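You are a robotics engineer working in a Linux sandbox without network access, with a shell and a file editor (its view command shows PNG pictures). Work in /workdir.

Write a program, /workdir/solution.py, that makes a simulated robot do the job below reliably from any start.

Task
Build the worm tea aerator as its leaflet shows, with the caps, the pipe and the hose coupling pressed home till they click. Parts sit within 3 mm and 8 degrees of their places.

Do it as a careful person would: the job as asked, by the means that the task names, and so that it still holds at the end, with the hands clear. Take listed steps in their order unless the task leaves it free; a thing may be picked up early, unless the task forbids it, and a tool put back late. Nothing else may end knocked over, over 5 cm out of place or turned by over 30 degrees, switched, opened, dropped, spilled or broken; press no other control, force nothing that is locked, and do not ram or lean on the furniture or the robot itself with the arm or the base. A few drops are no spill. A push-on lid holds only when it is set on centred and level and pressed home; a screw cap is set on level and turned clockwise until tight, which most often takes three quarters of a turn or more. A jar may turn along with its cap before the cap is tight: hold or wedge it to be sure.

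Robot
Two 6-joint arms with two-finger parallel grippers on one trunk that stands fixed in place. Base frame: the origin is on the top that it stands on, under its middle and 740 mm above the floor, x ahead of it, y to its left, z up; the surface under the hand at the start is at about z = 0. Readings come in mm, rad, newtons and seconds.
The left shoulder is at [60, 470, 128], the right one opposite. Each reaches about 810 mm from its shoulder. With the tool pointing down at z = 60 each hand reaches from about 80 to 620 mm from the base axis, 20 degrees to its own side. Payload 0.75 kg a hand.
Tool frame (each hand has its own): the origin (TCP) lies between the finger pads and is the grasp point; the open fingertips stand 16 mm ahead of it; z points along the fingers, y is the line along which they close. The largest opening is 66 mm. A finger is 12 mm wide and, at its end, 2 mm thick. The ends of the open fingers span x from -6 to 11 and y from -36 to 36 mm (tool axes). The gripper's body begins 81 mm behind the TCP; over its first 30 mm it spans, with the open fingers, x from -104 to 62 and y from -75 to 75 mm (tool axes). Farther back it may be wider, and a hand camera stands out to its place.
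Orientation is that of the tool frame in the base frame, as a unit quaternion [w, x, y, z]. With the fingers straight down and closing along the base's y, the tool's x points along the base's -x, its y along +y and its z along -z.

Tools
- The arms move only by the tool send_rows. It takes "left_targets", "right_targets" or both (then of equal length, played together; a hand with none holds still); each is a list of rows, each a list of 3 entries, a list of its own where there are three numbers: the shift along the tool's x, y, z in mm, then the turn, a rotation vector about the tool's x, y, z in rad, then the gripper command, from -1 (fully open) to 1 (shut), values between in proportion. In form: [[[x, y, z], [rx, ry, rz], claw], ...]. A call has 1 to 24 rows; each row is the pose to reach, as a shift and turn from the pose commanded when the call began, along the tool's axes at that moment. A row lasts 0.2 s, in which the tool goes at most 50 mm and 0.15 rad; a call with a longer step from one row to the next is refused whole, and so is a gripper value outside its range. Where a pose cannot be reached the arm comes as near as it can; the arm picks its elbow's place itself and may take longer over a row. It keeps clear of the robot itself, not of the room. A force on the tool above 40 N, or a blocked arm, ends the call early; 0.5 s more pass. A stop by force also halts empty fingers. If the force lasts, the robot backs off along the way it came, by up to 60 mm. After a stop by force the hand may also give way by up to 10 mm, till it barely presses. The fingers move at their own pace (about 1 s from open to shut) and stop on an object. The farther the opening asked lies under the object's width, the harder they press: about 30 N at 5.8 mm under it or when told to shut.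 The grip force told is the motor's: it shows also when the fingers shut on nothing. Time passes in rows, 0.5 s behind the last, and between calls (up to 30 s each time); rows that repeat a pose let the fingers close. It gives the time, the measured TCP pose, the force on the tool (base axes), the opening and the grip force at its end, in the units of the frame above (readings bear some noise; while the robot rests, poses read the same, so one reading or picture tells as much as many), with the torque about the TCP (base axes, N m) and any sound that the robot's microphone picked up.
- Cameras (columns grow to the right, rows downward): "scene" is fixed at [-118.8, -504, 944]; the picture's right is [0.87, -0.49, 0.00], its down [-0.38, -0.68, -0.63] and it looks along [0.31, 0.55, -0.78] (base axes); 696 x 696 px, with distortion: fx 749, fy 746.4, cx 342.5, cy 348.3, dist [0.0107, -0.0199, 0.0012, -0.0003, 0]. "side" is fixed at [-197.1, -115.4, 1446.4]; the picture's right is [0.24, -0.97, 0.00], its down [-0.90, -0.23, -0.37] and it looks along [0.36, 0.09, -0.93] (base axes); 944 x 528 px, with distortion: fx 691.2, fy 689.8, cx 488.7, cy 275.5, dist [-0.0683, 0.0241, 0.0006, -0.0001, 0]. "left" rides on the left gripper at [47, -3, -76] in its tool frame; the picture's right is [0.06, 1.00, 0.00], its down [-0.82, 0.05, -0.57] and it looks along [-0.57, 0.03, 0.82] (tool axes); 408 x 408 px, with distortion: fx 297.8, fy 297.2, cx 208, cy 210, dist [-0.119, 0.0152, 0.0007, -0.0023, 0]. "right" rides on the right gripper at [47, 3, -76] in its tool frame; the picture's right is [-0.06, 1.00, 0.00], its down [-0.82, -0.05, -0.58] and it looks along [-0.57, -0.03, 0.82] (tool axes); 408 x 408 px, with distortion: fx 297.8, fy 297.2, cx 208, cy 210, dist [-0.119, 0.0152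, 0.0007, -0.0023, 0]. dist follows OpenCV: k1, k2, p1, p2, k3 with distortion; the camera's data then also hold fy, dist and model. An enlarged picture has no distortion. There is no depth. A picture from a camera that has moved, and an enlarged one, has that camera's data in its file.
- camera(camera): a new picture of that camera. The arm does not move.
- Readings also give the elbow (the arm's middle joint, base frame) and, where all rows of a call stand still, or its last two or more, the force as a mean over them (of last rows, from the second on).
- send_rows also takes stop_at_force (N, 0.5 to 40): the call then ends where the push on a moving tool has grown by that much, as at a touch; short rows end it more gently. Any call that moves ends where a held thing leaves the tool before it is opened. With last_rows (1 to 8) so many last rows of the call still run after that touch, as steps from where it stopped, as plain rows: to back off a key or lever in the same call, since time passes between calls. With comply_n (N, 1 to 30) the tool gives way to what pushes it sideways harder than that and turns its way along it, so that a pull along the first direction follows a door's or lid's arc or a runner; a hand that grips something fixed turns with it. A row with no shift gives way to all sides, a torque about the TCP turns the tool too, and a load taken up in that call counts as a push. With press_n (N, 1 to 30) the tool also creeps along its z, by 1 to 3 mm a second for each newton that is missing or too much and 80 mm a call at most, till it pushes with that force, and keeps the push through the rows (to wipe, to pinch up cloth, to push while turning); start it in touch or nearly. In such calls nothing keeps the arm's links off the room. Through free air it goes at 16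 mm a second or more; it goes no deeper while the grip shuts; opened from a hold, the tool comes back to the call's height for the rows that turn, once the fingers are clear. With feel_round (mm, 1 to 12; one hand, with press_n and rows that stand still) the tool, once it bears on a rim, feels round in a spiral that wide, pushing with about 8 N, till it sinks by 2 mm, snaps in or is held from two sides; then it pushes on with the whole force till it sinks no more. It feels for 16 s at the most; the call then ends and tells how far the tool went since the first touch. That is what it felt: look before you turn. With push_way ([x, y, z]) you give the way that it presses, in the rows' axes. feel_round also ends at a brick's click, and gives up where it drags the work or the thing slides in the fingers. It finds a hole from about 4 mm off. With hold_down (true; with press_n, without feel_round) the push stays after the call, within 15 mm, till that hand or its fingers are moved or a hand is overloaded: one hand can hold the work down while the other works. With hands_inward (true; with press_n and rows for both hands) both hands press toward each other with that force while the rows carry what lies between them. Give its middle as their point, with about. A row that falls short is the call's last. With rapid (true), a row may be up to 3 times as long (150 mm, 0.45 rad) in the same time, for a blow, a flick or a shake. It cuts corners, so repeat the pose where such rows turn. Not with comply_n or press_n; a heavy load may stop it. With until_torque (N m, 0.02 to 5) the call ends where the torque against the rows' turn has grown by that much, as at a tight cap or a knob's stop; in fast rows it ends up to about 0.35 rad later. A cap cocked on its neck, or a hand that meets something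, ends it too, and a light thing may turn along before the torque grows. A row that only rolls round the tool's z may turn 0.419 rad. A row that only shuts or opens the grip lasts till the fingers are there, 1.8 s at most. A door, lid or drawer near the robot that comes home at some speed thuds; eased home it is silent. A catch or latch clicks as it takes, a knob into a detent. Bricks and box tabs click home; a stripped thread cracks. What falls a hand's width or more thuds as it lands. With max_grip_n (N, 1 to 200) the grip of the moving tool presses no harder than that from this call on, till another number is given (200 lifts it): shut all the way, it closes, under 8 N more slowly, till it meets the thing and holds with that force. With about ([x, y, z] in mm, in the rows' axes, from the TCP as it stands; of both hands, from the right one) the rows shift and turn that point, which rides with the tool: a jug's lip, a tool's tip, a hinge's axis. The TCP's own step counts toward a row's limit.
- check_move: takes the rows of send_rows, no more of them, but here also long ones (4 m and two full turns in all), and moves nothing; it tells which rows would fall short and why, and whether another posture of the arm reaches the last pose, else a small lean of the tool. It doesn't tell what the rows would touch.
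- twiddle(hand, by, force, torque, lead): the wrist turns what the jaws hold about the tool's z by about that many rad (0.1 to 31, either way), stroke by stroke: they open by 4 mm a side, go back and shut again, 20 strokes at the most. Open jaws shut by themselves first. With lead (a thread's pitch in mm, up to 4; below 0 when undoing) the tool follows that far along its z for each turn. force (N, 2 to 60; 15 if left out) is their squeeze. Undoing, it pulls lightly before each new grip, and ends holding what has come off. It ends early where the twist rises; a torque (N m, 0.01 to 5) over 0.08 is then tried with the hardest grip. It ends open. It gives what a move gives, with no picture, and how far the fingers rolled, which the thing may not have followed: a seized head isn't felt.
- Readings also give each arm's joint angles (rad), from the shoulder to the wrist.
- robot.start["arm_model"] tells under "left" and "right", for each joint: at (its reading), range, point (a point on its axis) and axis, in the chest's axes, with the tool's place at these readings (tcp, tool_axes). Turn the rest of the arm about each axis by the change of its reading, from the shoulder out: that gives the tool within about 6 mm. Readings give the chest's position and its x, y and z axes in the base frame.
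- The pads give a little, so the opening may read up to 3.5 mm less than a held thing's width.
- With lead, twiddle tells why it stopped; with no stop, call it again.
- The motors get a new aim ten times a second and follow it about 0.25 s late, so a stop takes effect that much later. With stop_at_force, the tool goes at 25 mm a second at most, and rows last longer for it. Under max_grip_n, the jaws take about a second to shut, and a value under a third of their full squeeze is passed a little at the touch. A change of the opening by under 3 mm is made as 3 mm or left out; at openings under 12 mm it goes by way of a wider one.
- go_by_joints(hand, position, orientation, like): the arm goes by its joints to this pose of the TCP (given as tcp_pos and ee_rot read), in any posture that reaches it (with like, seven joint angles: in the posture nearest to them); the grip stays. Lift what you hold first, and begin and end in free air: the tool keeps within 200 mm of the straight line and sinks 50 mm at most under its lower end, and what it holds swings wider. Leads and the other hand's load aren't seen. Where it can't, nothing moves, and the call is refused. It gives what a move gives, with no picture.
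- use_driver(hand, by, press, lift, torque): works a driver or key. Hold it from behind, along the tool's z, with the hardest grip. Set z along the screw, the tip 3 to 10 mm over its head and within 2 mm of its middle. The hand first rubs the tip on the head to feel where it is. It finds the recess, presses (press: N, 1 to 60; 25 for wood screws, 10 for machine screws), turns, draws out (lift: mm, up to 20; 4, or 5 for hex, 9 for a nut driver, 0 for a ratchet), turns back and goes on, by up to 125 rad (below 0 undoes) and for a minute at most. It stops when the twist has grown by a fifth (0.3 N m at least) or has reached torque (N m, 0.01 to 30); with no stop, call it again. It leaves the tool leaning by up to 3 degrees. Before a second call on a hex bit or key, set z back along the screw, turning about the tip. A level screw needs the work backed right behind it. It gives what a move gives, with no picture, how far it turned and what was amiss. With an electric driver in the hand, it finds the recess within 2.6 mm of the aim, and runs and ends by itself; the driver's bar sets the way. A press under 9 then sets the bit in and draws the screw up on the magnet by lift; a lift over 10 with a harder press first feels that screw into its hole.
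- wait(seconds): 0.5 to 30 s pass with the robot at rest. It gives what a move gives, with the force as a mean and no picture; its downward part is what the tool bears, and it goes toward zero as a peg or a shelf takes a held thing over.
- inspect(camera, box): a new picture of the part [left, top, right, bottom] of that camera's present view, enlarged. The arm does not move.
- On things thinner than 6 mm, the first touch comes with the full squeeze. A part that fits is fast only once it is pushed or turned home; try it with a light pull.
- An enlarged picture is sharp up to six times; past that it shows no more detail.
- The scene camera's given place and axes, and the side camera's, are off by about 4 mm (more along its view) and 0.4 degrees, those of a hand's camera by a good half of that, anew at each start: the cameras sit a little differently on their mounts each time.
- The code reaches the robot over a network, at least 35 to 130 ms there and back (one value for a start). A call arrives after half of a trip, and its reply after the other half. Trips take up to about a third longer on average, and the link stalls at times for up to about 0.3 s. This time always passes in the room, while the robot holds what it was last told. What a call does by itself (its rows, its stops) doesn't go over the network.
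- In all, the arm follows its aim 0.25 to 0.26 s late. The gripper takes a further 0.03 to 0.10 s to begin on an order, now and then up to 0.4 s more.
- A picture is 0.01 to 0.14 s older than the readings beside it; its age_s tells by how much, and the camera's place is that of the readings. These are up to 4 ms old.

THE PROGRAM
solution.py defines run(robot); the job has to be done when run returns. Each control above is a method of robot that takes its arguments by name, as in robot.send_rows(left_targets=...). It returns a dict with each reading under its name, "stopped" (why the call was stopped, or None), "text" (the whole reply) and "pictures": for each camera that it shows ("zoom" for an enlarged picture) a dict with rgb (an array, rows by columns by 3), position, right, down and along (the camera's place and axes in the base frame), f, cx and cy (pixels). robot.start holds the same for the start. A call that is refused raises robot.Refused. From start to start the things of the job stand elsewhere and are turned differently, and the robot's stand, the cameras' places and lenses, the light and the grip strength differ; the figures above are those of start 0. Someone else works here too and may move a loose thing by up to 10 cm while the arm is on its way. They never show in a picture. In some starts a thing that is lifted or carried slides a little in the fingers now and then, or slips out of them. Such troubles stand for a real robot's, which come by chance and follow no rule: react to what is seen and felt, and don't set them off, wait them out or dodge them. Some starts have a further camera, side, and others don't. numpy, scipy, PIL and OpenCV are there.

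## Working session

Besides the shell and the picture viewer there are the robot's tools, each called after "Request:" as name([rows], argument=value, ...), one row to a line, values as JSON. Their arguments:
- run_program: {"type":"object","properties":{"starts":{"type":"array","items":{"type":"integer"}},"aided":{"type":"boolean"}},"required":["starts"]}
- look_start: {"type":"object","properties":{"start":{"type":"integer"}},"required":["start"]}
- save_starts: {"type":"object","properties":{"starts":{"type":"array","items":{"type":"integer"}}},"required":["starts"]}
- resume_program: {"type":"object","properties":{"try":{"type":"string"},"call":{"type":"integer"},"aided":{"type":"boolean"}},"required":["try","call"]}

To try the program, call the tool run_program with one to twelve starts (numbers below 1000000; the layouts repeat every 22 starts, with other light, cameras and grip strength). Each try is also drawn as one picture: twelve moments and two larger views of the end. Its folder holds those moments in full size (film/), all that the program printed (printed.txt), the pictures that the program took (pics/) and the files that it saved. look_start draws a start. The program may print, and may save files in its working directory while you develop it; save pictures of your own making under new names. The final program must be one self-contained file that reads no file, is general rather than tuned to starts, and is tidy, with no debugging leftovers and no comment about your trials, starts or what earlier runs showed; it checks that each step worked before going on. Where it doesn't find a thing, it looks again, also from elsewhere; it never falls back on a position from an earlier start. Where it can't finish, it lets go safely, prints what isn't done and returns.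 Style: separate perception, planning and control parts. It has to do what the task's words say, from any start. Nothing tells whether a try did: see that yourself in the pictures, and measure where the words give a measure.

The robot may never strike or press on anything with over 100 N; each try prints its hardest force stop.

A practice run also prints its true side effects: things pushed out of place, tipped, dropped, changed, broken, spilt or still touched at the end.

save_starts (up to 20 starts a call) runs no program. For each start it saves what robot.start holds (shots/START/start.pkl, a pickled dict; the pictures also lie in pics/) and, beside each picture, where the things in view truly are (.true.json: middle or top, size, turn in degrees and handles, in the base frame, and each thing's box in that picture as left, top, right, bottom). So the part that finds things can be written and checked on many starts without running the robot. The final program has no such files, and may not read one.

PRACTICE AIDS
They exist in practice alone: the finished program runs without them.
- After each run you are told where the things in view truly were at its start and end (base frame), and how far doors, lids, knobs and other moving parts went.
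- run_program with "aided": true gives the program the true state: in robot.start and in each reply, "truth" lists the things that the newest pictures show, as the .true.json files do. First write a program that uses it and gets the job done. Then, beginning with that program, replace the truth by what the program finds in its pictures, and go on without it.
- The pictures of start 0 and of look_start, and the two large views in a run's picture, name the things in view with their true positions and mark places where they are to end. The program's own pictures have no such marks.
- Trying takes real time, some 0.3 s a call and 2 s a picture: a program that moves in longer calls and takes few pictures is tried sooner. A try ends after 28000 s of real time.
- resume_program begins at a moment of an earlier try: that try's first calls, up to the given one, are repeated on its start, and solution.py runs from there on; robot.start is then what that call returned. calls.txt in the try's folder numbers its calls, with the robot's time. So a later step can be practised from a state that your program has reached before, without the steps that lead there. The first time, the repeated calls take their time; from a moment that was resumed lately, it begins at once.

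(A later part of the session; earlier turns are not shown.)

```bash
cd /workdir && cat src/k_scene.py src/i_furniture.py
```

```text
from j_spot import *  # DEV

# ======================================================================================
# Perception: all that is known of the bench
# ======================================================================================

SEARCH_ORDER = (BASKET, STONE, COUPLING, COLLAR, LID, CAP, GASKET)      # tall parts hide low ones
LEAST_MERIT = {BASKET: 0.85, COUPLING: 0.85}
POT = Shape((0, 0, 'orange', [(0, 0), (28, 0), (38, 60), (0, 60)]))
ARM_FOOT = ((0, 106, 55), (0.9, 109, 45), (-0.9, 109, 45), (math.pi / 2, 100, 40))      # an octagon, as four boxes
ROBOT_BODY = [column(0, 0, 55, 700, margin=6)] + [column(60, y, 78, 150, margin=6) for y in (-470, 470)] + [
    Block(pose(turn_z(heading), (60, y, 42)), (length, width, 43), margin=4)
    for y in (-470, 470) for heading, length, width in ARM_FOOT]


def footprint(view, shape, frame):
    return cv2.dilate(silhouette(view, shape, frame), np.ones((5, 5), np.uint8)) > 0


def resized(mask, view):
    return cv2.resize(mask.astype(np.uint8), (view.width, view.height), interpolation=cv2.INTER_NEAREST) > 0


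class Part:
    def __init__(self, kind, frame, sharpness=0.0):
        self.kind, self.sharpness = kind, sharpness
        self.frame = self.last_seen = frame
        self.sightings, self.merit, self.failures, self.tried_grasps = [], 0.0, 0, []

    @property
    def frame(self):
        return self._frame

    @frame.setter
    def frame(self, frame):
        axis = frame[:3, 2]
        self._frame = axis_pose(frame[:3, 3], -axis if self.kind.either_way and axis[2] < 0 else axis)

    @property
    def middle(self):
        return self.frame[:3, 3]

    @property
    def axis(self):
        return self.frame[:3, 2]

    def blocks(self):
        if self.kind is LID:
            return [Block(self.frame @ pose(None, -7.5 * UP), (LID.radius, 2.5)), Block(self.frame, (LID.width / 2, LID.half))]
        return [Block(self.frame, (self.kind.radius, self.kind.half))]


class Scene:
    def __init__(self):
        self.base = None
        self.boards, self.leaflets, self.pots = [], [], []
        self.loose = []
        self.built, self.base_shape = [], base_shape([])

    def set_built(self, seat, filled=True):
        self.built = [other for other in self.built if other is not seat] + [seat] * filled
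        self.base_shape = base_shape(self.built)

    def parts(self, kind):
        return [part for part in self.loose if part.kind is kind]

    def forget(self, part):
        self.loose = [other for other in self.loose if other is not part]

    def furnish(self, views):
        self.boards, self.leaflets, self.pots = find_boards(views), find_leaflets(views), find_pots(views)

    def floors(self):
        """What parts can rest on, as obstacles."""
        return ([Block(pose(None, -100 * UP), (2000, 2000, 100)), column(*self.base[:2, 3], DECK_RADIUS, DECK)]
                + [board.slab() for board in self.boards])

    def things(self, without=None):
        """All other obstacles."""
        found = ROBOT_BODY + [leaflet_block(leaflet) for leaflet in self.leaflets] + [column(*pot[:2], 44, 70) for pot in self.pots]
        for shape, frame in self.assembly() + [(board.pegs, board.frame) for board in self.boards]:
            found += columns(shape, frame)
        for part in self.loose:
            if part is not without:
                found += part.blocks()
        return found

    def resting(self, part):
        """The part's pose put right by what it must rest on: level if nearly so, and touching table, board or deck."""
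        axis = part.axis
        if abs(axis[2]) > math.cos(6 * DEG):
            axis = UP * np.sign(axis[2])
        elif abs(axis[2]) < math.sin(4 * DEG):
            axis = unit(axis * [1, 1, 0])
        lowest = part.middle[2] - part.kind.depth(axis)
        floors = [DECK] if self.ground(part.middle) == DECK else (
            [BOARD_TOP] * any(board.covers(part.middle, 4) for board in self.boards)
            + [0.0] * (not any(board.covers(part.middle, -part.kind.size) for board in self.boards)))
        rise = min((floor - lowest for floor in floors), key=abs)
        return axis_pose(part.middle + UP * np.clip(rise, -4, 3 if part.kind is PIPE else 12), axis)

    def ground(self, point):
        """Height of what lies under a point; halfway on a board's edge."""
        if norm((point - self.base[:3, 3])[:2]) < DECK_RADIUS:
            return DECK
        return sum(BOARD_TOP / 2 * board.covers(point, border) for board in self.boards for border in (-12, 12))

    def on_bench(self, points):
        """Could a loose part lie at these points?"""
        x, y = points[..., 0], points[..., 1]
        free = (x > -60) & (x < 640) & (np.abs(y) < 640) & (np.hypot(x, y) > 62) & (np.hypot(x - 60, np.abs(y) - 470) > 100)
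        for leaflet in self.leaflets:
            local = carry(inverse(leaflet), points)
            free &= (local[..., 0] < 12) | (np.abs(local[..., 1]) > 245)
        for pot in self.pots:
            free &= np.hypot(x - pot[0], y - pot[1]) > 42
        return free

    def assembly(self):
        """Shape and pose of the base with what is built on it."""
        return [(self.base_shape, self.base)]

    def neighbours(self, point, without=None):
        """Shapes and poses that may hide a part at the point."""
        shapes = [(part.kind.shape, part.frame) for part in self.loose
                  if part is not without and norm((part.middle - point)[:2]) < 3 * part.kind.size + 30]
        shapes += [(board.pegs, board.frame) for board in self.boards if board.covers(point, 30)]
        return shapes + [item for item in self.assembly() if norm((item[1][:3, 3] - point)[:2]) < 150]

    def outlook(self, view):
        """Of a picture: the pixels that show the bench nearby, those that are hidden, and the spot in its middle."""
        grid = np.stack(np.meshgrid(np.arange(4, view.width, 8), np.arange(4, view.height, 8)), -1)
        spots = view.at_height(grid, 12.0).reshape(*grid.shape[:2], 3)
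        near = self.on_bench(spots) & (norm(spots - view.eye, axis=-1) < 1.35 * view.eye[2] + 40)
        hidden = view.covered > 0.5
        for shape, frame in (self.assembly() + [(POT, pose(None, pot)) for pot in self.pots]
                             + [(PIPE_HOLDER, board.frame) for board in self.boards if board.pegs is LARGE_PEGS]):
            hidden |= footprint(view, shape, frame)
        return resized(near, view), hidden, spots[len(spots) // 2, spots.shape[1] // 2]

    def observe(self, view, kinds=SEARCH_ORDER, thorough=False):
        """Bring the loose parts of these kinds up to date with a picture; returns those that it shows."""
        near, hidden, middle = self.outlook(view)
        seen = []
        for kind in SEARCH_ORDER:
            small = coarse(view, kind, view.scale(middle))
            if kind in kinds:
                for pixel in seeds(small, kind, resized(near, small) & ~resized(hidden, small), small.scale(middle)):
                    part = self.spot(view, small, kind, pixel, resized(hidden, small), seen, thorough)
                    if part:
                        seen.append(part)
                        hidden |= footprint(view, kind.shape, part.last_seen)
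            for part in [part for part in self.parts(kind) if part not in seen]:
                if self.is_gone(small, part, resized(hidden, small)):
                    self.forget(part)
                else:
                    hidden |= footprint(view, kind.shape, part.frame)
        return seen

    def spot(self, view, small, kind, pixel, hidden, seen, thorough):
        """The part, known or new, at a pixel of the coarse view; or None."""
        if hidden[pixel[1], pixel[0]]:
            return None
        point = small.at_height(pixel, 5 + kind.half)[0]
        same = [part for part in self.parts(kind) if part not in seen]
        known = min(same, key=lambda part: norm(part.middle - point), default=None)
        if known and norm((known.middle - point)[:2]) > kind.size + 6:
            known = None
        patch = Patch(small, kind, pixel, (2 if kind is COUPLING else 1.6) * kind.size * small.scale(point), hidden)
        fit = identify(view, patch, self.ground(point), self.neighbours(point, known), known and known.frame, thorough)
        if not fit:
            return None
        whole = silhouette(small, kind.shape, fit.frame)
        shown = (whole & ~hidden).sum() / max(whole.sum(), 1) * view.shows(kind.corners(fit.frame)).mean()
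        mark(view, kind.name, fit.frame, fit.score, fit.overlap, fit.merit, shown)  # DEV
        if fit.merit < LEAST_MERIT.get(kind, 0.9) or shown < 0.6 or not self.on_bench(fit.frame[:3, 3]):
            return None
        sharpness = view.scale(point) ** 0.5 * shown ** 2 * fit.merit ** 2
        part = known or Part(kind, fit.frame)
        if sharpness > 0.8 * part.sharpness or norm(part.middle - fit.frame[:3, 3]) > 12:
            part.frame, part.sharpness = fit.frame, sharpness
        part.last_seen, part.merit = fit.frame, fit.merit
        part.sightings.append(Sighting(view, fit))
        if not known:
            self.loose.append(part)
        return part

    def is_gone(self, view, part, hidden):
        """Does the picture show the part's place bare?"""
        whole = silhouette(view, part.kind.shape, part.frame) > 0
        shown = whole & ~hidden
        if not view.shows(part.middle, 12) or shown.sum() <= 0.6 * whole.sum():
            return False
        return colour_layer(view, part.kind)[shown].mean() < 0.15

    def follow(self, view, part, slack=4.0):
        """Is the part still where it was, to `slack` mm? Its pose is then taken from this picture."""
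        others = self.neighbours(part.middle, part)
        fit = refine(view, part.kind, part.frame, others, 1.5 if part.kind is BASKET else slack, tilt=0.08)
        fit = polish(view, part.kind, fit, others, slack, loyalty=0.015)
        mark(view, part.kind.name, fit.frame, fit.score, fit.count)  # DEV
        note('   follow', fit.score, fit.outline_score, fit.count, fit.frame[:3, 3] - part.middle)  # DEV
        if max(fit.score, fit.outline_score - 0.05) < 0.45 or fit.count < 25:
            return False
        part.frame, part.sharpness = fit.frame, view.scale(part.middle) ** 0.5 * 1.5
        return True

    def refit_base(self, view, without=None, doubt=6.0):
        """The base's pose as this picture has it; it is expected within about `doubt` mm of where it was."""
        shape = base_shape([seat for seat in self.built if seat is not without]) if without else self.base_shape
        first = float(np.clip(5 * view.scale(self.base[:3, 3] + UP * 70), 5, 20))
        belief = (self.base, firmness([doubt, doubt, 1.5], [0.006, 0.006, 0.008]))
        fit = Fit([view], shape, self.base, (first, first, 0.7 * first, 0.45 * first, 3, 2, 2), belief)
        mark(view, 'base', fit.frame, fit.score, fit.count, shape)  # DEV
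        note('   base', fit.score, fit.count, difference(fit.frame, self.base) * [1, 1, 1, 57, 57, 57])  # DEV
        if fit.score < 0.45 or fit.count < 20:
            raise Lost('the base is not where it was')
        self.base = levelled(fit.frame)
        return fit.frame

    def find_base(self, view):
        """Search a wide picture for the base, which may have been moved. Returns whether it shows."""
        fits = [fit_base(view, self.base_shape, self.base), search_base(view, self.base_shape)]
        fit = max(filter(None, fits), key=lambda fit: fit.score, default=None)
        if fit:
            options = [fit.frame @ pose(turn_z(k * math.pi / 2)) for k in range(4)]
            scores = [Fit([view], self.base_shape, frame, (2,)).score - 0.03 * norm(difference(frame, self.base)[3:])
                      for frame in options]
            self.base = levelled(options[int(np.argmax(scores))])
        return fit is not None

    def find_pipe(self, views, expected=False):
        """Look for the pipe in its holder, where it may be `expected` even if it hardly shows; else for a fallen one."""
        for board in self.boards:
            if board.pegs is LARGE_PEGS and not self.parts(PIPE):
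                frame = pose(None, carry(board.frame, HOLDER + UP * (BOARD_TOP + PIPE.half)))
                fit = Fit(views, PIPE.shape, frame, (6, 4, 3, 2), (frame, firmness([4, 4, 1], 0.03)),
                          self.neighbours(frame[:3, 3]))
                note('   pipe', fit.score, fit.count, difference(fit.frame, frame) * [1, 1, 1, 57, 57, 57])  # DEV
                if expected or fit.score > 0.62 and fit.count > 40:
                    self.loose.append(Part(PIPE, fit.frame))
        for view in views:
            near, hidden, middle = self.outlook(view)
            if self.parts(PIPE) or not (near & ~hidden).any():
                continue
            fits = [refine(view, PIPE, guess, self.neighbours(guess[:3, 3]), slack=7.0, tilt=0.12)
                    for guess in fallen_pipes(view, near & ~hidden, view.scale(middle), self.ground)]
            fits = [fit for fit in fits if fit.count > 60 * view.scale(fit.frame[:3, 3]) and 2 < fit.frame[2, 3] < 110]
            for fit in fits: mark(view, 'pipe', fit.frame, fit.even_score, fit.score, fit.count)  # DEV
            fit = max(fits, key=lambda fit: fit.even_score, default=None)
            if fit and fit.even_score > 0.7:
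                self.loose.append(Part(PIPE, fit.frame))

    def calibrate(self, arms, base_sightings):
        """Correct the arms' readings by the base and by the parts, which stand on known heights."""
        parts = [part for part in self.loose if part.sightings]
        marks = [(self.base, [30, 30, 0.1, 0.001, 0.001, 0.3], base_sightings)]
        for part in parts:
            ground = self.ground(part.middle)
            if abs(part.axis[2]) > math.cos(8 * DEG) and ground in (0, BOARD_TOP):
                marks.append((pose(None, [*part.middle[:2], ground + part.kind.half]), [30, 30, 0.3, 0, 0, 0], part.sightings))
            else:
                marks.append((pose(None, part.middle), [30, 30, 8, 0, 0, 0], part.sightings))
        base, *frames = calibrate(arms, marks)
        self.base = levelled(base)
        for part, frame in zip(parts, frames):
            part.frame = axis_pose(frame[:3, 3], part.axis)
from h_route import *  # DEV

# ======================================================================================
# Perception: what stands on the bench besides the parts
# ======================================================================================

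BOARD_TOP = 9.0


class Slab:
    """A flat box with its origin in the middle of its underside; fits like a Shape."""
    paints = ['wood']

    def __init__(self, half_x, half_y):
        self.half = np.array([half_x, half_y, 0.0])

    def edges(self, eye, spacing):
        found = []
        for out in (EX, EY, -EX, -EY):
            along = np.cross(UP, out)
            length = abs(along @ self.half) - 3
            foot = out * self.half + along * np.linspace(-length, length, min(int(length / spacing), 50) + 2)[:, None]
            facing = (eye - out * self.half) @ out > 0.15 * eye[2]
            for z, outline in ((0, True), (BOARD_TOP, False)) if facing else ((BOARD_TOP, True),):
                found.append(np.c_[foot + UP * z, np.tile(np.r_[along, out, outline], (len(foot), 1))])
        found = np.concatenate(found)
        return found[:, :3], found[:, 3:6], found[:, 6:9], found[:, 9] > 0, np.zeros(len(found), int)


def pegs(*rows):
    return [(x, y, 'wood', [(0, BOARD_TOP), (r, BOARD_TOP), (r, BOARD_TOP + h), (0, BOARD_TOP + h)])
            for x, ys, r, h in rows for y in ys]


BOARD = Slab(99.5, 119.5)
HOLDER, HOLDER_TOP = np.array([60.0, -75.0, 0.0]), 40.0
SMALL_PEGS = Shape(*pegs(*[(x, (-93, -31, 31, 93), 4.5, h) for x, h in ((-65, 6), (0, 6), (66, 14))]))
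HOLDER_SOLID = (*HOLDER[:2], 'wood', np.array(ring(9.15, 13.6, HOLDER_TOP - BOARD_TOP)) + [0, BOARD_TOP])
LARGE_PEGS, PIPE_HOLDER = Shape(*pegs((-50, (-80, 0, 80), 6.5, 9), (50, (60,), 6.5, 9)), HOLDER_SOLID), Shape(HOLDER_SOLID)
LEAFLET_SLOPE, LEAFLET_SLANT = 54 * DEG, 300.0


def columns(shape, frame):
    """An obstacle for each solid of an upright shape."""
    return [column(*carry(frame, (x, y, 0))[:2], *profile.max(0), foot=profile[:, 1].min()) for x, y, profile in shape.solids]


class Board:
    """One of the two wooden trays that the kit came on."""

    def __init__(self, frame, pegs):
        self.frame, self.pegs = frame, pegs

    def covers(self, point, border=0.0):
        return np.all(np.abs(carry(inverse(self.frame), point)[:2]) < BOARD.half[:2] + border)

    def slab(self):
        return Block(self.frame @ pose(None, UP * (BOARD_TOP - 20) / 2), (*BOARD.half[:2], (BOARD_TOP + 20) / 2))

    def refit(self, view):
        fit = Fit([view], BOARD, self.frame, spans=(7 * view.scale(self.frame[:3, 3]) ** 0.5, 5, 3, 2),
                  belief=(self.frame, firmness([3, 3, 0.3], [0.001, 0.001, 0.01])))
        if fit.count > 25 and fit.score > 0.4:
            self.frame = levelled(fit.frame)


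def levelled(frame):
    return pose(turn(UP * math.atan2(frame[1, 0], frame[0, 0])), frame[:3, 3] * [1, 1, 0])


class Grid:
    """A grid over the bench, as seen from above."""

    def __init__(self, step=2.0, x=(40, 680), y=(-680, 680)):
        self.step = step
        self.x, self.y = np.meshgrid(np.arange(*x, step), np.arange(*y, step), indexing='ij')

    def points(self, z):
        return np.stack([self.x, self.y, np.full(self.x.shape, float(z))], -1)

    def place(self, row, column):
        return np.array([self.x[0, 0] + row * self.step, self.y[0, 0] + column * self.step, 0.0])

    def mosaic(self, views, layer, z):
        """Mean of a picture layer over the views that show each cell, near and steep views counting most."""
        points, total, weight = self.points(z), 0.0, 1e-6
        for view in views:
            px = view.pixels(points)
            steep = ((view.eye[2] - z) / norm(points - view.eye, axis=-1)) ** 6
            share = view.shows(points) * (sample(view.covered, px) < 0.5) * steep
            total, weight = total + share * sample(layer(view), px), weight + share
        return total / weight, weight > 0.03


def find_boards(views):
    """The boards, from board-sized patches of wood; their pegs tell which is which and how it is turned."""
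    grid = Grid()
    wood = grid.mosaic(views, lambda view: view.paint('wood'), BOARD_TOP)[0] > 0.5
    wood = cv2.morphologyEx(wood.astype(np.uint8), cv2.MORPH_OPEN, np.ones((5, 5), np.uint8))
    boards = []
    for contour in cv2.findContours(wood, cv2.RETR_EXTERNAL, cv2.CHAIN_APPROX_SIMPLE)[0]:
        (column, row), sides, angle = cv2.minAreaRect(contour)
        middle = grid.place(row, column)
        if min(sides) * grid.step < 150 or max(sides) * grid.step > 290 or abs(middle[1]) > 540:
            continue
        near = sorted(views, key=lambda view: (not view.shows(middle), norm(view.eye - middle)))[:5]
        turned = [pose(turn(UP * (quarter - angle) * DEG), middle) for quarter in (0, 90)]
        frame = levelled(max((Fit(near, BOARD, guess, spans=(12, 8, 5, 2.5, 2),
                                  belief=(guess, firmness([10, 10, 1], [0.003, 0.003, 0.1]))) for guess in turned),
                             key=lambda fit: fit.score).frame)
        options = [Board(frame @ pose(turn_z(half)), pegs) for half in (0, math.pi) for pegs in (SMALL_PEGS, LARGE_PEGS)]
        boards.append(max(options, key=lambda board: peg_evidence(near, board)))
    return boards


def peg_evidence(views, board):
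    """Mean strength of the colour steps along the pegs' edges, the taller pegs counting more."""
    matches = [m for m in (Edges(view, board.pegs, board.frame, 2.5, spacing=2.0) for view in views) if m.count]
    return sum(m.merit.sum() for m in matches) / (sum(m.count for m in matches) + 10)


def find_leaflets(views):
    """Frames at the middle of the leaflets' lower edges, where the bench's grey steps up to the paper's white."""
    grid = Grid(x=(300, 700))
    light, seen = grid.mosaic(views, lambda view: np.log(view.tone[..., 2] + 10), 3.0)
    plain = grid.mosaic(views, lambda view: view.paint('grey'), 3.0)[0] * seen
    light, plain = (cv2.blur(layer.astype(np.float32), (3, 4)) for layer in (light, plain))
    rise = np.roll(light, -3, 0) - np.roll(light, 4, 0)
    rise = np.clip(rise, -0.1, 0.2) * np.roll(plain, -3, 0) * np.roll(plain, 4, 0)
    rows, columns = np.indices(rise.shape)
    span, found = int(410 / grid.step), []
    for _ in range(2):
        best = (0.045, None)
        for slope in np.arange(-0.25, 0.25, 0.006):
            slanted = sample(rise, np.stack([columns, rows + slope * (columns - rise.shape[1] / 2)], -1))
            total = cv2.blur(slanted, (span, 1), borderType=cv2.BORDER_CONSTANT)
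            row, column = np.unravel_index(np.argmax(total), total.shape)
            if total[row, column] > best[0]:
                best = (total[row, column], (row + slope * (column - rise.shape[1] / 2), column, slope))
        if best[1]:
            row, column, slope = best[1]
            found.append(pose(turn(-UP * math.atan(slope)), grid.place(row, column)))
            rise[:, max(column - span // 2 - 10, 0):column + span // 2 + 10] = 0
    return found


def leaflet_block(frame):
    face = frame @ pose(turn(EY * (math.pi / 2 - LEAFLET_SLOPE))) @ pose(None, (30, 0, LEAFLET_SLANT / 2))
    return Block(face, (30, 245, LEAFLET_SLANT / 2), margin=4.0)


def find_pots(views):
    """Middles of the patches of earthenware that are too wide to be parts."""
    grid = Grid(step=3.0)
    clay = grid.mosaic(views, lambda view: np.maximum(view.paint('orange'), view.paint('red')), 40.0)[0] > 0.45
    width, found = cv2.distanceTransform(clay.astype(np.uint8), cv2.DIST_L2, 3) * grid.step, []
    while width.max() > 22:
        row, column = np.unravel_index(np.argmax(width), width.shape)
        found.append(grid.place(row, column))
        cv2.circle(width, (int(column), int(row)), int(36 / grid.step), 0, -1)
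    return found
```

```bash
cd /workdir && cat src/b_shapes.py src/c_fit.py src/j_spot.py
```

```text
from a_geometry import *  # DEV


def ramp(value, zero, one):
    return np.minimum(np.maximum((value - zero) / (one - zero), 0), 1)


# Materials by log(red / green), log(blue / green) and brightness.
PAINTS = {
    'blue': lambda a, b, v: ramp(b - a, 0.2, 0.42) * ramp(a, 0, -0.15),
    'green': lambda a, b, v: ramp(a, -0.1, -0.25) * ramp(b, -0.05, -0.17),
    'orange': lambda a, b, v: ramp(a + 0.08 * b, 0.27, 0.37) * ramp(b + 0.55 * a, 0.05, -0.05),
    'red': lambda a, b, v: ramp(a, 0.3, 0.5) * ramp(b + 0.6 * a, -0.08, 0.08),
    'brass': lambda a, b, v: ramp(b + 1.2 * a, -0.15, -0.35) * ramp(a, 0.02, 0.1) * ramp(a + 0.1 * b, 0.6, 0.45),
    'black': lambda a, b, v: ramp(v, 105, 75) * ramp(np.hypot(a - 0.08, b + 0.05), 0.45, 0.25),
    'grey': lambda a, b, v: ramp(np.hypot(a, b), 0.3, 0.15) * ramp(v, 30, 50),
    'white': lambda a, b, v: ramp(np.hypot(a, b), 0.6, 0.4),
    'steel': lambda a, b, v: ramp(np.hypot(a - 0.12, (b + 0.2) * 0.6), 0.42, 0.3),
    'wood': lambda a, b, v: ramp(np.hypot(a - 0.23, (b + 0.38) * 0.6), 0.2, 0.12) * ramp(v, 45, 70),
}


def usual_grey(rgb):
    """The colour that most greyish pixels have: the bench top's, as this camera renders it."""
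    pixels = rgb[::4, ::4].reshape(-1, 3).astype(float)
    grey = pixels[(np.ptp(np.log(pixels + 4), axis=1) < 0.3) & (pixels.max(1) > 70)]
    return np.median(grey, axis=0) if len(grey) > 50 else np.array([138.0, 132.0, 121.0])


class View:
    """One picture, balanced on the bench's grey, with its lens; `frame` is the camera's pose (right, down, along)."""

    def __init__(self, picture, bench_colour=None):
        self.rgb = np.asarray(picture['rgb'])
        self.height, self.width = self.rgb.shape[:2]
        self.focal = np.array([picture['f'], picture.get('fy') or picture['f']], float)
        self.centre = np.array([picture['cx'], picture['cy']], float)
        dist = picture.get('dist')
        self.dist = np.zeros(5) if dist is None else np.array(dist, float)
        u, _, vt = np.linalg.svd(np.c_[picture['right'], picture['down'], picture['along']])
        self.told = pose(u @ vt, picture['position'])
        self.frame = self.told
        self.bench_colour = usual_grey(self.rgb) if bench_colour is None else bench_colour
        self.covered = np.zeros((self.height, self.width), np.float32)
        self.develop()

    def develop(self):
        self.tone = cv2.GaussianBlur((self.rgb * (135 / self.bench_colour)).astype(np.float32), (0, 0), 0.8)
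        self.paints, self.smoothings = {}, {}

    @property
    def eye(self):
        return self.frame[:3, 3]

    def reduced(self, factor):
        """The same view with fewer pixels."""
        if factor > 0.8:
            return self
        small = copy.copy(self)
        small.width, small.height = int(self.width * factor), int(self.height * factor)
        small.rgb, small.covered = (cv2.resize(image, (small.width, small.height), interpolation=cv2.INTER_AREA)
                                    for image in (self.rgb, self.covered))
        factor = np.array([small.width / self.width, small.height / self.height])
        small.focal, small.centre = self.focal * factor, (self.centre + 0.5) * factor - 0.5
        small.develop()
        return small

    def smoothed(self, grain):
        """The same view without patterns finer than `grain` pixels."""
        size = int(grain / 2) * 2 + 1
        if size not in self.smoothings:
            smooth = self.smoothings[size] = copy.copy(self)
            smooth.rgb = cv2.medianBlur(np.ascontiguousarray(self.rgb), size) if size > 1 else self.rgb
            smooth.develop()
        self.smoothings[size].frame, self.smoothings[size].covered = self.frame, self.covered
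        return self.smoothings[size]

    def local(self, points):
        return (np.asarray(points, float) - self.eye) @ self.frame[:3, :3]

    def pixels(self, points):
        local = self.local(points)
        flat = np.clip(local[..., :2] / np.maximum(local[..., 2:], 1.0), -1.2, 1.2)
        x, y = flat[..., 0], flat[..., 1]
        k1, k2, p1, p2, k3 = self.dist
        r2 = x * x + y * y
        gain = 1 + r2 * (k1 + r2 * (k2 + r2 * k3))
        bent = np.stack([x * gain + 2 * p1 * x * y + p2 * (r2 + 2 * x * x),
                         y * gain + p1 * (r2 + 2 * y * y) + 2 * p2 * x * y], -1)
        return bent * self.focal + self.centre

    def rays(self, pixels):
        flat = (np.asarray(pixels, float).reshape(-1, 1, 2) - self.centre) / self.focal
        flat = cv2.undistortPoints(flat, np.eye(3), self.dist).reshape(-1, 2)
        return unit(np.c_[flat, np.ones(len(flat))]) @ self.frame[:3, :3].T

    def at_height(self, pixels, z):
        rays = self.rays(pixels)
        return self.eye + rays * ((z - self.eye[2]) / np.minimum(rays[:, 2:], -1e-3))

    def shows(self, points, border=2.0):
        px = self.pixels(points)
        return ((self.local(points)[..., 2] > 10) & (px[..., 0] > border) & (px[..., 1] > border)
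                & (px[..., 0] < self.width - 1 - border) & (px[..., 1] < self.height - 1 - border))

    def paint(self, name):
        """How much each pixel looks like a material, from 0 to 1."""
        if name in ('mesh', 'rubber') and name not in self.paints:
            self.paints[name] = getattr(self, name)()
        if name not in self.paints:
            logs = np.log(self.tone + 4)
            warm, cool = logs[..., 0] - logs[..., 1], logs[..., 2] - logs[..., 1]
            self.paints[name] = PAINTS[name](warm, cool, self.tone.max(2)).astype(np.float32)
        return self.paints[name]

    def rubber(self):
        """How much each pixel looks like a small black thing, and not like a shadow."""
        light = self.tone.max(2)
        size = int(45 * self.focal[0] / max(self.eye[2], 60.0)) | 1
        around = np.where(self.covered > 0.3, np.float32(100), light)
        around = cv2.morphologyEx(around, cv2.MORPH_CLOSE, np.ones((size, size), np.uint8))
        return self.paint('black') * ramp(light / (around + 1), 0.85, 0.68).astype(np.float32)

    def mesh(self):
        """How much each pixel looks like fine, colourless wire mesh."""
        grey = np.log(self.rgb.astype(np.float32).mean(2) + 15)
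        detail = np.abs(cv2.GaussianBlur(grey, (0, 0), 0.6) - cv2.GaussianBlur(grey, (0, 0), 1.6))
        detail = cv2.medianBlur(np.clip(detail * 4000, 0, 255).astype(np.uint8), 11)
        usual = np.percentile(detail[::4, ::4], 20)
        return ramp(detail - usual, 20, 50).astype(np.float32) * ramp(cv2.blur(self.paint('steel'), (9, 9)), 0.4, 0.8)

    def scale(self, point):
        """Pixels to the millimetre at a point."""
        return self.focal[0] / max(self.local(point)[2], 10.0)


def sample(image, pixels):
    pixels = np.asarray(pixels, np.float32)
    return cv2.remap(image, pixels[..., 0], pixels[..., 1], cv2.INTER_LINEAR, borderMode=cv2.BORDER_REPLICATE)


class Shape:
    """Turned solids with parallel axes: (x, y, paint, profile), the (radius, z) profile going out, up and in."""

    def __init__(self, *solids):
        self.solids = [(x, y, np.array(profile, float)) for x, y, _, profile in solids]
        self.paints = [solid[2] for solid in solids]
        rings, walls, tubes = [], [], []
        for index, (x, y, profile) in enumerate(self.solids):
            ahead = np.roll(profile, -1, 0) - profile
            normals = unit(np.c_[ahead[:, 1], -ahead[:, 0]])
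            for i, (r, z) in enumerate(profile):
                before, after = normals[i - 1], normals[i]
                if r > 0:
                    rings.append([x, y, r, z, *before, *after, before[0] * after[1] - before[1] * after[0], index])
                if after[0] > 0.3 and ahead[i, 1] > 1.2:
                    walls.append([x, y, r, z, *(profile[i] + ahead[i]), *after, index])
            heights = np.unique(profile[:, 1])
            for low, high in zip(heights, heights[1:]):
                spans = [(a, b) for a, b in zip(profile, np.roll(profile, -1, 0))
                         if min(a[1], b[1]) <= low and max(a[1], b[1]) >= high]
                radii = sorted(sorted(np.interp([low, high], *np.array(sorted([a, b], key=lambda p: p[1])).T[::-1]))
                               for a, b in spans)
                tubes += [[x, y, inner[1], outer[0], low, high] for inner, outer in zip(radii[::2], radii[1::2])]
        self.rings, self.walls, self.tubes = np.array(rings), np.array(walls), np.array(tubes)

    def blocks(self, points, eye, slack=0.15):
        """Which points does the shape hide from the eye? Both are given in the shape's frame."""
        x, y, inner, outer, low, high = self.tubes.T
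        way = unit(eye - points)
        length = norm(eye - points, axis=1)[:, None]
        climb = np.where(np.abs(way[:, 2:]) < 1e-9, 1e-9, way[:, 2:])
        t0, t1 = (low - points[:, 2:]) / climb, (high - points[:, 2:]) / climb
        start, end = np.maximum(np.minimum(t0, t1), 0), np.minimum(np.maximum(t0, t1), length)
        dx, dy = points[:, :1] - x, points[:, 1:2] - y
        a = np.maximum(way[:, :1] ** 2 + way[:, 1:2] ** 2, 1e-12)
        middle = -(dx * way[:, :1] + dy * way[:, 1:2]) / a
        miss = dx * dx + dy * dy - middle * middle * a

        def within(radius):
            half = np.sqrt(np.maximum(radius ** 2 - miss, 0) / a)
            return np.maximum(np.minimum(end, middle + half) - np.maximum(start, middle - half), 0)
        return (within(outer - slack) - within(np.where(inner > 0, inner + slack, 0))).sum(1) > 0.4

    def edges(self, eye, spacing):
        """Visible edge points, their tangents and outward normals, whether they border the background, and their solid."""
        counts = np.clip((2 * math.pi * self.rings[:, 2] / spacing).astype(int), 10, 120)
        ring = np.repeat(self.rings, counts, 0)
        angle = np.concatenate([np.arange(n) * 2 * math.pi / n for n in counts])
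        radial = np.c_[np.cos(angle), np.sin(angle), np.zeros(len(angle))]
        points = ring[:, [0, 1, 3]] + radial * ring[:, 2:3]
        first, second = radial * ring[:, 4:5] + UP * ring[:, 5:6], radial * ring[:, 6:7] + UP * ring[:, 7:8]
        sight = unit(eye - points)
        facing = np.c_[(first * sight).sum(1), (second * sight).sum(1)]
        outline = (facing.min(1) < 0) & (ring[:, 8] > 0)
        keep = outline & (facing.max(1) > 0) | (facing.min(1) > 0.05) & (np.abs(ring[:, 8]) > 0.55)
        found = [np.c_[points, np.cross(UP, radial), unit(first + second), outline, ring[:, 9]][keep]]
        for x, y, r0, z0, r1, z1, nr, nz, index in self.walls:
            cosine = (r0 - nz * (eye[2] - z0) / nr) / max(math.hypot(eye[0] - x, eye[1] - y), 1e-6)
            if abs(cosine) < 0.98:
                count = min(max(int((z1 - z0) / spacing), 1), 60)
                share = (np.arange(count)[:, None] + 0.5) / count
                for side in (-1, 1):
                    out = level(math.atan2(eye[1] - y, eye[0] - x) + side * math.acos(cosine))
                    along = out * (r1 - r0) + UP * (z1 - z0)
                    rest = np.r_[unit(along), out * nr + UP * nz, 1, index]
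                    found.append(np.c_[np.array([x, y, z0]) + out * r0 + share * along, np.tile(rest, (count, 1))])
        found = np.concatenate(found)
        found = found[~self.blocks(found[:, :3] + found[:, 6:9] * 0.1, eye)]
        beside = found[:, :3] + found[:, 6:9] * 0.4
        outline = (found[:, 9] > 0) & ~self.blocks(beside, 2 * beside - eye)
        return found[:, :3], found[:, 3:6], found[:, 6:9], outline, found[:, 10].astype(int)
from b_shapes import *  # DEV

NEUTRAL = {'grey', 'white', 'steel'}
MESH_PITCH = 3.6
OUTLINE_BLUR = 0.15                 # pixels by which the lighter background eats into an outline


def without_mesh(view, shape, frame):
    """The view as it suits a fit: the holes of a wire mesh are filled in."""
    return view.smoothed(MESH_PITCH * view.scale(frame[:3, 3])) if shape.paints == ['steel'] else view


class Edges:
    """A shape's edges in a view, each matched to the best colour step across it within `span` pixels."""

    def __init__(self, view, shape, frame, span, others=(), spacing=4.0):
        eye = carry(inverse(frame), view.eye)
        points, tangents, normals, outline, solid = shape.edges(eye, spacing / view.scale(frame[:3, 3]))
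        world = carry(frame, points)
        px = view.pixels(world)
        keep = view.shows(world, 3)
        if len(shape.paints) > 1:
            keep &= np.array(shape.paints)[solid] != 'steel'
        if keep.any():
            keep &= sample(view.covered, px[None])[0] < 0.5
        for other, place in others:
            back = inverse(place)
            keep &= ~other.blocks(carry(back, world), carry(back, view.eye), slack=-0.6)
        self.view, self.count = view, int(keep.sum())
        self.points, self.outline, self.solid, px = points[keep], outline[keep], solid[keep], px[keep]
        if not self.count:
            return
        world = world[keep]
        along = unit(view.pixels(world + 0.1 * tangents[keep] @ frame[:3, :3].T) - px)
        across = np.c_[along[:, 1], -along[:, 0]]
        outward = view.pixels(world + 0.1 * normals[keep] @ frame[:3, :3].T) - px
        self.across = across * np.where((across * outward).sum(1) < 0, -1, 1)[:, None]
        step = max(0.5, span / 12)
        gap = math.ceil(2.5 / step)
        offsets = np.arange(-math.ceil(span / step) - gap, math.ceil(span / step) + gap + 1) * step
        line = px[:, None] + self.across[:, None] * offsets[:, None]
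        tone = sum(sample(view.tone, line + along[:, None] * k) for k in (-1.5, 0, 1.5)) / 3
        half = math.ceil(1 / step)
        change = norm(np.roll(tone, -half, 1) - np.roll(tone, half, 1), axis=2)[:, gap:-gap]
        contrast = change / (tone.mean(2)[:, gap:-gap] + 40)
        merit = contrast / (contrast + 0.08)
        self.bare = np.zeros(self.count, bool)
        for name in set(shape.paints):
            rows = np.array([paint == name for paint in shape.paints])[self.solid]
            if rows.any():
                paint = sample(view.paint(name), line[rows])
                inside, outside = paint[:, :-2 * gap], paint[:, 2 * gap:]
                if name == 'black':
                    light = tone[rows].max(2) + 5
                    outside = outside * ramp(light[:, 2 * gap:] / light[:, :-2 * gap], 1.45, 1.1)
                fits = np.where(self.outline[rows, None], (0.1 + 0.9 * inside) * (1 - 0.85 * outside),
                                0.1 + 0.5 * np.maximum(inside, outside))
                merit[rows] *= 0.15 + 0.6 * inside if name in NEUTRAL else fits
        merit *= sample(view.covered, line)[:, gap:-gap] < 0.5
        offsets = offsets[gap:-gap]
        peak = (change[:, 1:-1] >= change[:, :-2]) & (change[:, 1:-1] > change[:, 2:])
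        best = np.argmax(peak * merit[:, 1:-1] * np.exp(-(offsets[1:-1] / span) ** 2), 1) + 1
        row = np.arange(self.count)
        a, b, c = change[row, best - 1], change[row, best], change[row, best + 1]
        self.offset = offsets[best] + step * np.clip(0.5 * (a - c) / np.minimum(a - 2 * b + c, -1e-6), -1, 1)
        self.offset += OUTLINE_BLUR * self.outline
        self.merit = merit[row, best] * peak[row, best - 1]
        self.found = px + self.across * self.offset[:, None]

    def equations(self, frame, tolerance):
        """Weighted normal equations for a nudge of the frame."""
        view = self.view
        world = carry(frame, self.points)
        miss = ((self.found - view.pixels(world)) * self.across).sum(1)
        local = view.local(world)
        pull = self.across * view.focal / local[:, 2:]
        pull = np.c_[pull, -(pull * local[:, :2]).sum(1) / local[:, 2]] @ view.frame[:3, :3].T
        slopes = np.c_[pull, np.cross(world - frame[:3, 3], pull)]
        weight = self.merit ** 2 / (1 + (miss / tolerance) ** 2) ** 2
        return slopes.T @ (slopes * weight[:, None]), slopes.T @ (miss * weight)

    def support(self, tolerance=1.2):
        return np.minimum(self.merit / 0.35, 1) * np.exp(-(self.offset / tolerance) ** 2)


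class Fit:
    """A shape's pose, fitted to its edges in one or more views."""

    def __init__(self, views, shape, frame, spans=(10, 6, 4, 2.5, 2), belief=None, others=()):
        """`belief` is what is known beforehand: a pose and the 6 x 6 weight of a nudge from it."""
        centre, firmness = belief or (frame, np.diag([1 / 30 ** 2] * 3 + [1 / 0.5 ** 2] * 3))
        views = [without_mesh(view, shape, frame) for view in views]
        self.weight = np.zeros((6, 6))
        for span in spans:
            matches = [Edges(view, shape, frame, span, others) for view in views]
            for tolerance in (span, span / 1.6, span / 2.5):
                parts = [m.equations(frame, tolerance) for m in matches if m.count]
                trust = 4 / span ** 2
                self.weight = trust * sum((p[0] for p in parts), np.zeros((6, 6)))
                pull = trust * sum((p[1] for p in parts), np.zeros(6)) + firmness @ difference(centre, frame)
                frame = nudged(frame, np.linalg.solve(self.weight + firmness, pull))
        self.frame, self.seen_from = frame, views[0].frame
        self.matches = [m for m in (Edges(view, shape, frame, 2.5, others) for view in views) if m.count]
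        self.count = sum(m.count for m in self.matches)
        self.support = sum(m.support().sum() for m in self.matches)
        self.score = self.support / (self.count + 3)
        outline = np.concatenate([m.support()[m.outline] for m in self.matches] + [np.zeros(3)])
        self.outline_score = outline.mean()
        ways = sum((np.c_[m.support(), np.ones(m.count)].T @ m.across ** 2 for m in self.matches), np.zeros((2, 2)))
        self.even_score = np.mean(ways[0] / (ways[1] + 1.5))           # upright and level edges count alike


def alignments(view, shape, frame, reach, others=(), count=4):
    """Shifts of the frame by up to `reach` mm that lay the shape's edges best on those of the picture."""
    place = frame[:3, 3]
    view = without_mesh(view, shape, frame).reduced(2.0 / view.scale(place))
    slopes = [cv2.Sobel(view.tone, cv2.CV_32F, *order, scale=0.25) / (view.tone.mean(2, keepdims=True) + 40)
              for order in ((1, 0), (0, 1))]
    steps = np.arange(-int(reach * view.scale(place)) - 1, int(reach * view.scale(place)) + 2)
    shifts, found = np.stack(np.meshgrid(steps, steps), -1).reshape(-1, 1, 2), []
    for depth in np.linspace(-reach, reach, 5):
        moved = shifted(frame, unit(place - view.eye) * depth)
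        edges = Edges(view, shape, moved, 2, others, spacing=3.0)
        if edges.count < 10:
            continue
        px = view.pixels(carry(moved, edges.points)) + shifts
        contrast = norm(sum(sample(slope, px) * edges.across[:, k, None] for k, slope in enumerate(slopes)), axis=-1)
        total = (contrast / (contrast + 0.1)).mean(1).reshape(len(steps), -1).astype(np.float32)
        for index in np.flatnonzero(total == cv2.dilate(total, np.ones((3, 3), np.uint8))):
            found.append((total.flat[index], shifted(moved, view.frame[:3, :2] @ shifts[index, 0] / view.scale(place))))
    return [moved for _, moved in sorted(found, key=lambda item: -item[0])[:count]]


def silhouette(view, shape, frame, solids=None):
    """Mask of the pixels that the shape's solids cover, holes included."""
    mask = np.zeros((view.height, view.width), np.uint8)
    angle = np.linspace(0, 2 * math.pi, 24, endpoint=False)
    circle = np.c_[np.cos(angle), np.sin(angle), np.zeros(24)]
    for index, (x, y, profile) in enumerate(shape.solids):
        if solids is None or index in solids:
            rings = carry(frame, np.array([x, y, 0]) + circle * profile[:, None, :1] + UP * profile[:, None, 1:])
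            if view.local(rings)[..., 2].min() > 5:
                px = (view.pixels(rings) * 8).round().astype(np.int32)
                for i in range(len(px)):
                    cv2.fillConvexPoly(mask, cv2.convexHull(np.r_[px[i - 1], px[i]]), 1, cv2.LINE_8, 3)
    return mask


def slide(view, shape, frame, reach):
    """Shift the shape across the picture, by up to `reach` pixels, to where its colours match best."""
    total = np.zeros((2 * reach + 1, 2 * reach + 1), np.float32)
    whole = silhouette(view, shape, frame, [i for i, paint in enumerate(shape.paints) if paint not in NEUTRAL])
    for name in set(shape.paints) - NEUTRAL:
        mask = silhouette(view, shape, frame, [i for i, paint in enumerate(shape.paints) if paint == name])
        rim = cv2.dilate(mask, np.ones((9, 9), np.uint8)) > whole
        if mask.any():
            template = (mask - 0.6 * rim * mask.sum() / max(rim.sum(), 1)).astype(np.float32)
            paint = view.paint(name) * (1 - view.covered)
            total += cv2.matchTemplate(np.pad(paint, reach), template, cv2.TM_CCORR)
    offsets = np.arange(-reach, reach + 1) / reach
    total *= np.exp(-0.3 * (offsets[:, None] ** 2 + offsets ** 2))
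    if total.max() <= 0:
        return frame
    row, column = np.unravel_index(np.argmax(total), total.shape)
    middle = view.pixels(frame[:3, 3]) if view.shows(frame[:3, 3]) else np.array([view.width, view.height]) / 2
    before, after = view.rays([middle, middle + [column - reach, row - reach]])
    rotation = swing(before, after)
    return pose(rotation, view.eye - rotation @ view.eye) @ frame
from i_furniture import *  # DEV

# ======================================================================================
# Perception: finding a part in a picture
# ======================================================================================


def resting_axes(kind):
    """Ways in which a part may have come to rest: upright, propped up, lying and upside down."""
    propped = [unit(UP + 0.4 * level(k * math.pi / 3)) for k in range(6)]
    lying = [level(k * math.pi / 8) for k in range(8)]
    axes = [UP] + propped + lying
    return axes if kind.either_way else axes + [-axis for axis in axes]


def colour_layer(view, kind):
    if kind is COUPLING:
        return cv2.morphologyEx(view.paint('brass'), cv2.MORPH_CLOSE, np.ones((9, 9), np.uint8))
    if kind is GASKET:
        return view.paint('rubber')
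    return view.paint('mesh' if kind is BASKET else kind.paint)


def coarse(view, kind, scale):
    """The view at a size that suits the search for this kind."""
    return view.reduced((1.1 if kind is BASKET else 2.2) / scale)


def filled(mask):
    contours = cv2.findContours(mask.astype(np.uint8), cv2.RETR_EXTERNAL, cv2.CHAIN_APPROX_SIMPLE)[0]
    return cv2.drawContours(np.zeros(mask.shape, np.uint8), contours, -1, 1, -1)


class Patch:
    """The pixels of a kind's colour around one place, holes filled, and those that nothing hides."""

    def __init__(self, view, kind, pixel, radius, hidden):
        self.view, self.kind = view, kind
        near = cv2.circle(np.zeros(hidden.shape, np.uint8), (int(pixel[0]), int(pixel[1])), int(radius), 1, -1)
        self.open = near & ~hidden
        self.mask = filled(self.open & (colour_layer(view, kind) > 0.45)) & self.open
        count, labels, stats, middles = cv2.connectedComponentsWithStats(self.mask)
        self.middle = np.array(pixel, float)
        if count > 1:
            best = 1 + np.argmax(stats[1:, 4] / (1 + (norm(middles[1:] - pixel, axis=1) / radius * 3) ** 2))
            self.mask, self.middle = (labels == best).astype(np.uint8), middles[best]

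    def outline(self, frame):
        return silhouette(self.view, self.kind.shape, frame) & self.open

    def overlap(self, frame):
        outline = self.outline(frame)
        return cv2.countNonZero(outline & self.mask) / max(cv2.countNonZero(outline | self.mask), 1)

    def guess(self, axis, ground):
        """The part with this axis, resting at the given height, laid over the patch."""
        z, pixel = ground + self.kind.depth(axis), self.middle
        for _ in range(2):
            frame = axis_pose(self.view.at_height(pixel, z)[0], axis)
            moments = cv2.moments(self.outline(frame), True)
            if moments['m00']:
                pixel = pixel + self.middle - np.array([moments['m10'], moments['m01']]) / moments['m00']
        return axis_pose(self.view.at_height(pixel, z)[0], axis)


def refine(view, kind, frame, others, slack=4.0, tilt=0.3):
    """Fit a part from a guess that may be `slack` mm off."""
    first = float(np.clip(slack * view.scale(frame[:3, 3]), 4, 24))
    spans = [span for span in (first, 0.7 * first, 0.45 * first, 0.25 * first) if span > 3.2] + [3, 2]
    belief = (frame, firmness([2 * slack, 2 * slack, slack], tilt))
    return Fit([view], kind.shape, frame, spans, belief, others)


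def polish(view, kind, fit, others, reach=6.0, loyalty=0.0):
    """The basket's rings lie so close that a fit may rest on the wrong ones: try shifted fits, at `loyalty` a mm."""
    start = fit.frame
    for _ in range(2 if kind is BASKET else 0):
        fits = [refine(view, kind, frame, others, 1.5, 0.1) for frame in alignments(view, kind.shape, fit.frame, reach, others)]
        fit = max([fit] + fits, key=lambda fit: fit.score - loyalty * norm(fit.frame[:3, 3] - start[:3, 3]))
    return fit


def identify(view, patch, ground, others, known=None, thorough=False):
    """The pose that best explains a patch of the (coarse) view: its fit, with `overlap` and `merit` added."""
    kind = patch.kind

    def judged(guess, likely):
        fit = refine(patch.view, kind, guess, others)
        if view is not patch.view:
            fit = refine(view, kind, fit.frame, others, slack=1.2, tilt=0.1)
        if kind is BASKET and likely:
            fits = [polish(view, kind, start, others) for start in (fit, refine(view, kind, guess, others, 1.5, 0.03))]
            fit = max(fits, key=lambda fit: fit.score)
        fit.overlap = patch.overlap(fit.frame)
        afloat = max(abs(fit.frame[2, 3] - kind.depth(fit.frame[:3, 2]) - ground) - 9, 0)
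        fit.merit = fit.score + 0.5 * fit.overlap - 0.02 * afloat
        return fit

    fits = [] if known is None else [judged(known, True)]
    if fits and fits[0].score > 0.75 and fits[0].overlap > 0.8 and not thorough:
        return fits[0]
    guesses = [patch.guess(axis, ground) for axis in resting_axes(kind)]
    usual = [abs(guess[2, 2]) < 0.01 if kind is COUPLING else abs(guess[2, 2]) > 0.99 for guess in guesses]
    overlaps = np.array([patch.overlap(guess) for guess in guesses]) + 0.1 * np.array(usual)
    if overlaps.max() < 0.5 and not fits:
        return None
    tried = []
    for index in np.argsort(-overlaps):
        if len(tried) < (10 if thorough else 6) and all(guesses[index][:3, 2] @ axis < 0.97 for axis in tried):
            fits.append(judged(guesses[index], index == 0))
            tried.append(guesses[index][:3, 2])
    most = max(fit.count for fit in fits) + 1
    best = max(fits, key=lambda fit: fit.merit - fit.score + (fit.support - 0.35 * fit.count) / most)
    return max(best, judged(best.frame, True), key=lambda fit: fit.merit) if kind in (BASKET, COUPLING) else best


def seeds(view, kind, free, scale):
    """Pixels amid patches of the kind's colour that are about as large as the part, the best first."""
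    size = kind.radius * scale
    mask = filled(free & (colour_layer(view, kind) > 0.45))
    width = cv2.distanceTransform(cv2.copyMakeBorder(mask, 1, 1, 1, 1, cv2.BORDER_CONSTANT), cv2.DIST_L2, 3)[1:-1, 1:-1]
    least = 0.5 * min(kind.radius, kind.half + 4) * scale
    wide = cv2.dilate((width > 1.9 * size).astype(np.uint8), np.ones((int(5 * size) | 1,) * 2, np.uint8))
    width, found = cv2.GaussianBlur(width * (1 - wide), (0, 0), 1.5), []
    while width.max() > least and len(found) < 8:
        row, column = np.unravel_index(np.argmax(width), width.shape)
        found.append(np.array([column, row]))
        cv2.circle(width, (int(column), int(row)), int(1.3 * size), 0, -1)
    return found


def fallen_pipes(view, free, scale, ground):
    """Guesses at a lying pipe, one from each end of each long, pale bar among the free pixels."""
    light = view.tone.min(2)
    around = cv2.morphologyEx(light, cv2.MORPH_OPEN, cv2.getStructuringElement(cv2.MORPH_ELLIPSE, (int(26 * scale) | 1,) * 2))
    pale = (free & (light > 1.12 * around) & (light > 0.9 * np.median(light[free])) & (view.paint('grey') > 0.3)).astype(np.uint8)
    pale = cv2.morphologyEx(pale, cv2.MORPH_OPEN, np.ones((max(int(4 * scale), 2),) * 2, np.uint8))
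    for contour in cv2.findContours(pale, cv2.RETR_EXTERNAL, cv2.CHAIN_APPROX_NONE)[0]:
        corners = cv2.boxPoints(cv2.minAreaRect(contour))
        corners = np.roll(corners, int(norm(corners[0] - corners[1]) > norm(corners[1] - corners[2])), 0)
        ends = view.at_height([corners[:2].mean(0), corners[2:].mean(0)], 20.0)
        ends = [view.at_height(view.pixels(end), ground(end) + PIPE.radius)[0] for end in ends]
        if 70 < norm(ends[0] - ends[1]) < 200 and norm(corners[0] - corners[1]) < 28 * scale:
            for end, other in (ends, ends[::-1]):
                yield axis_pose(end + unit(other - end) * PIPE.half, other - end)
```

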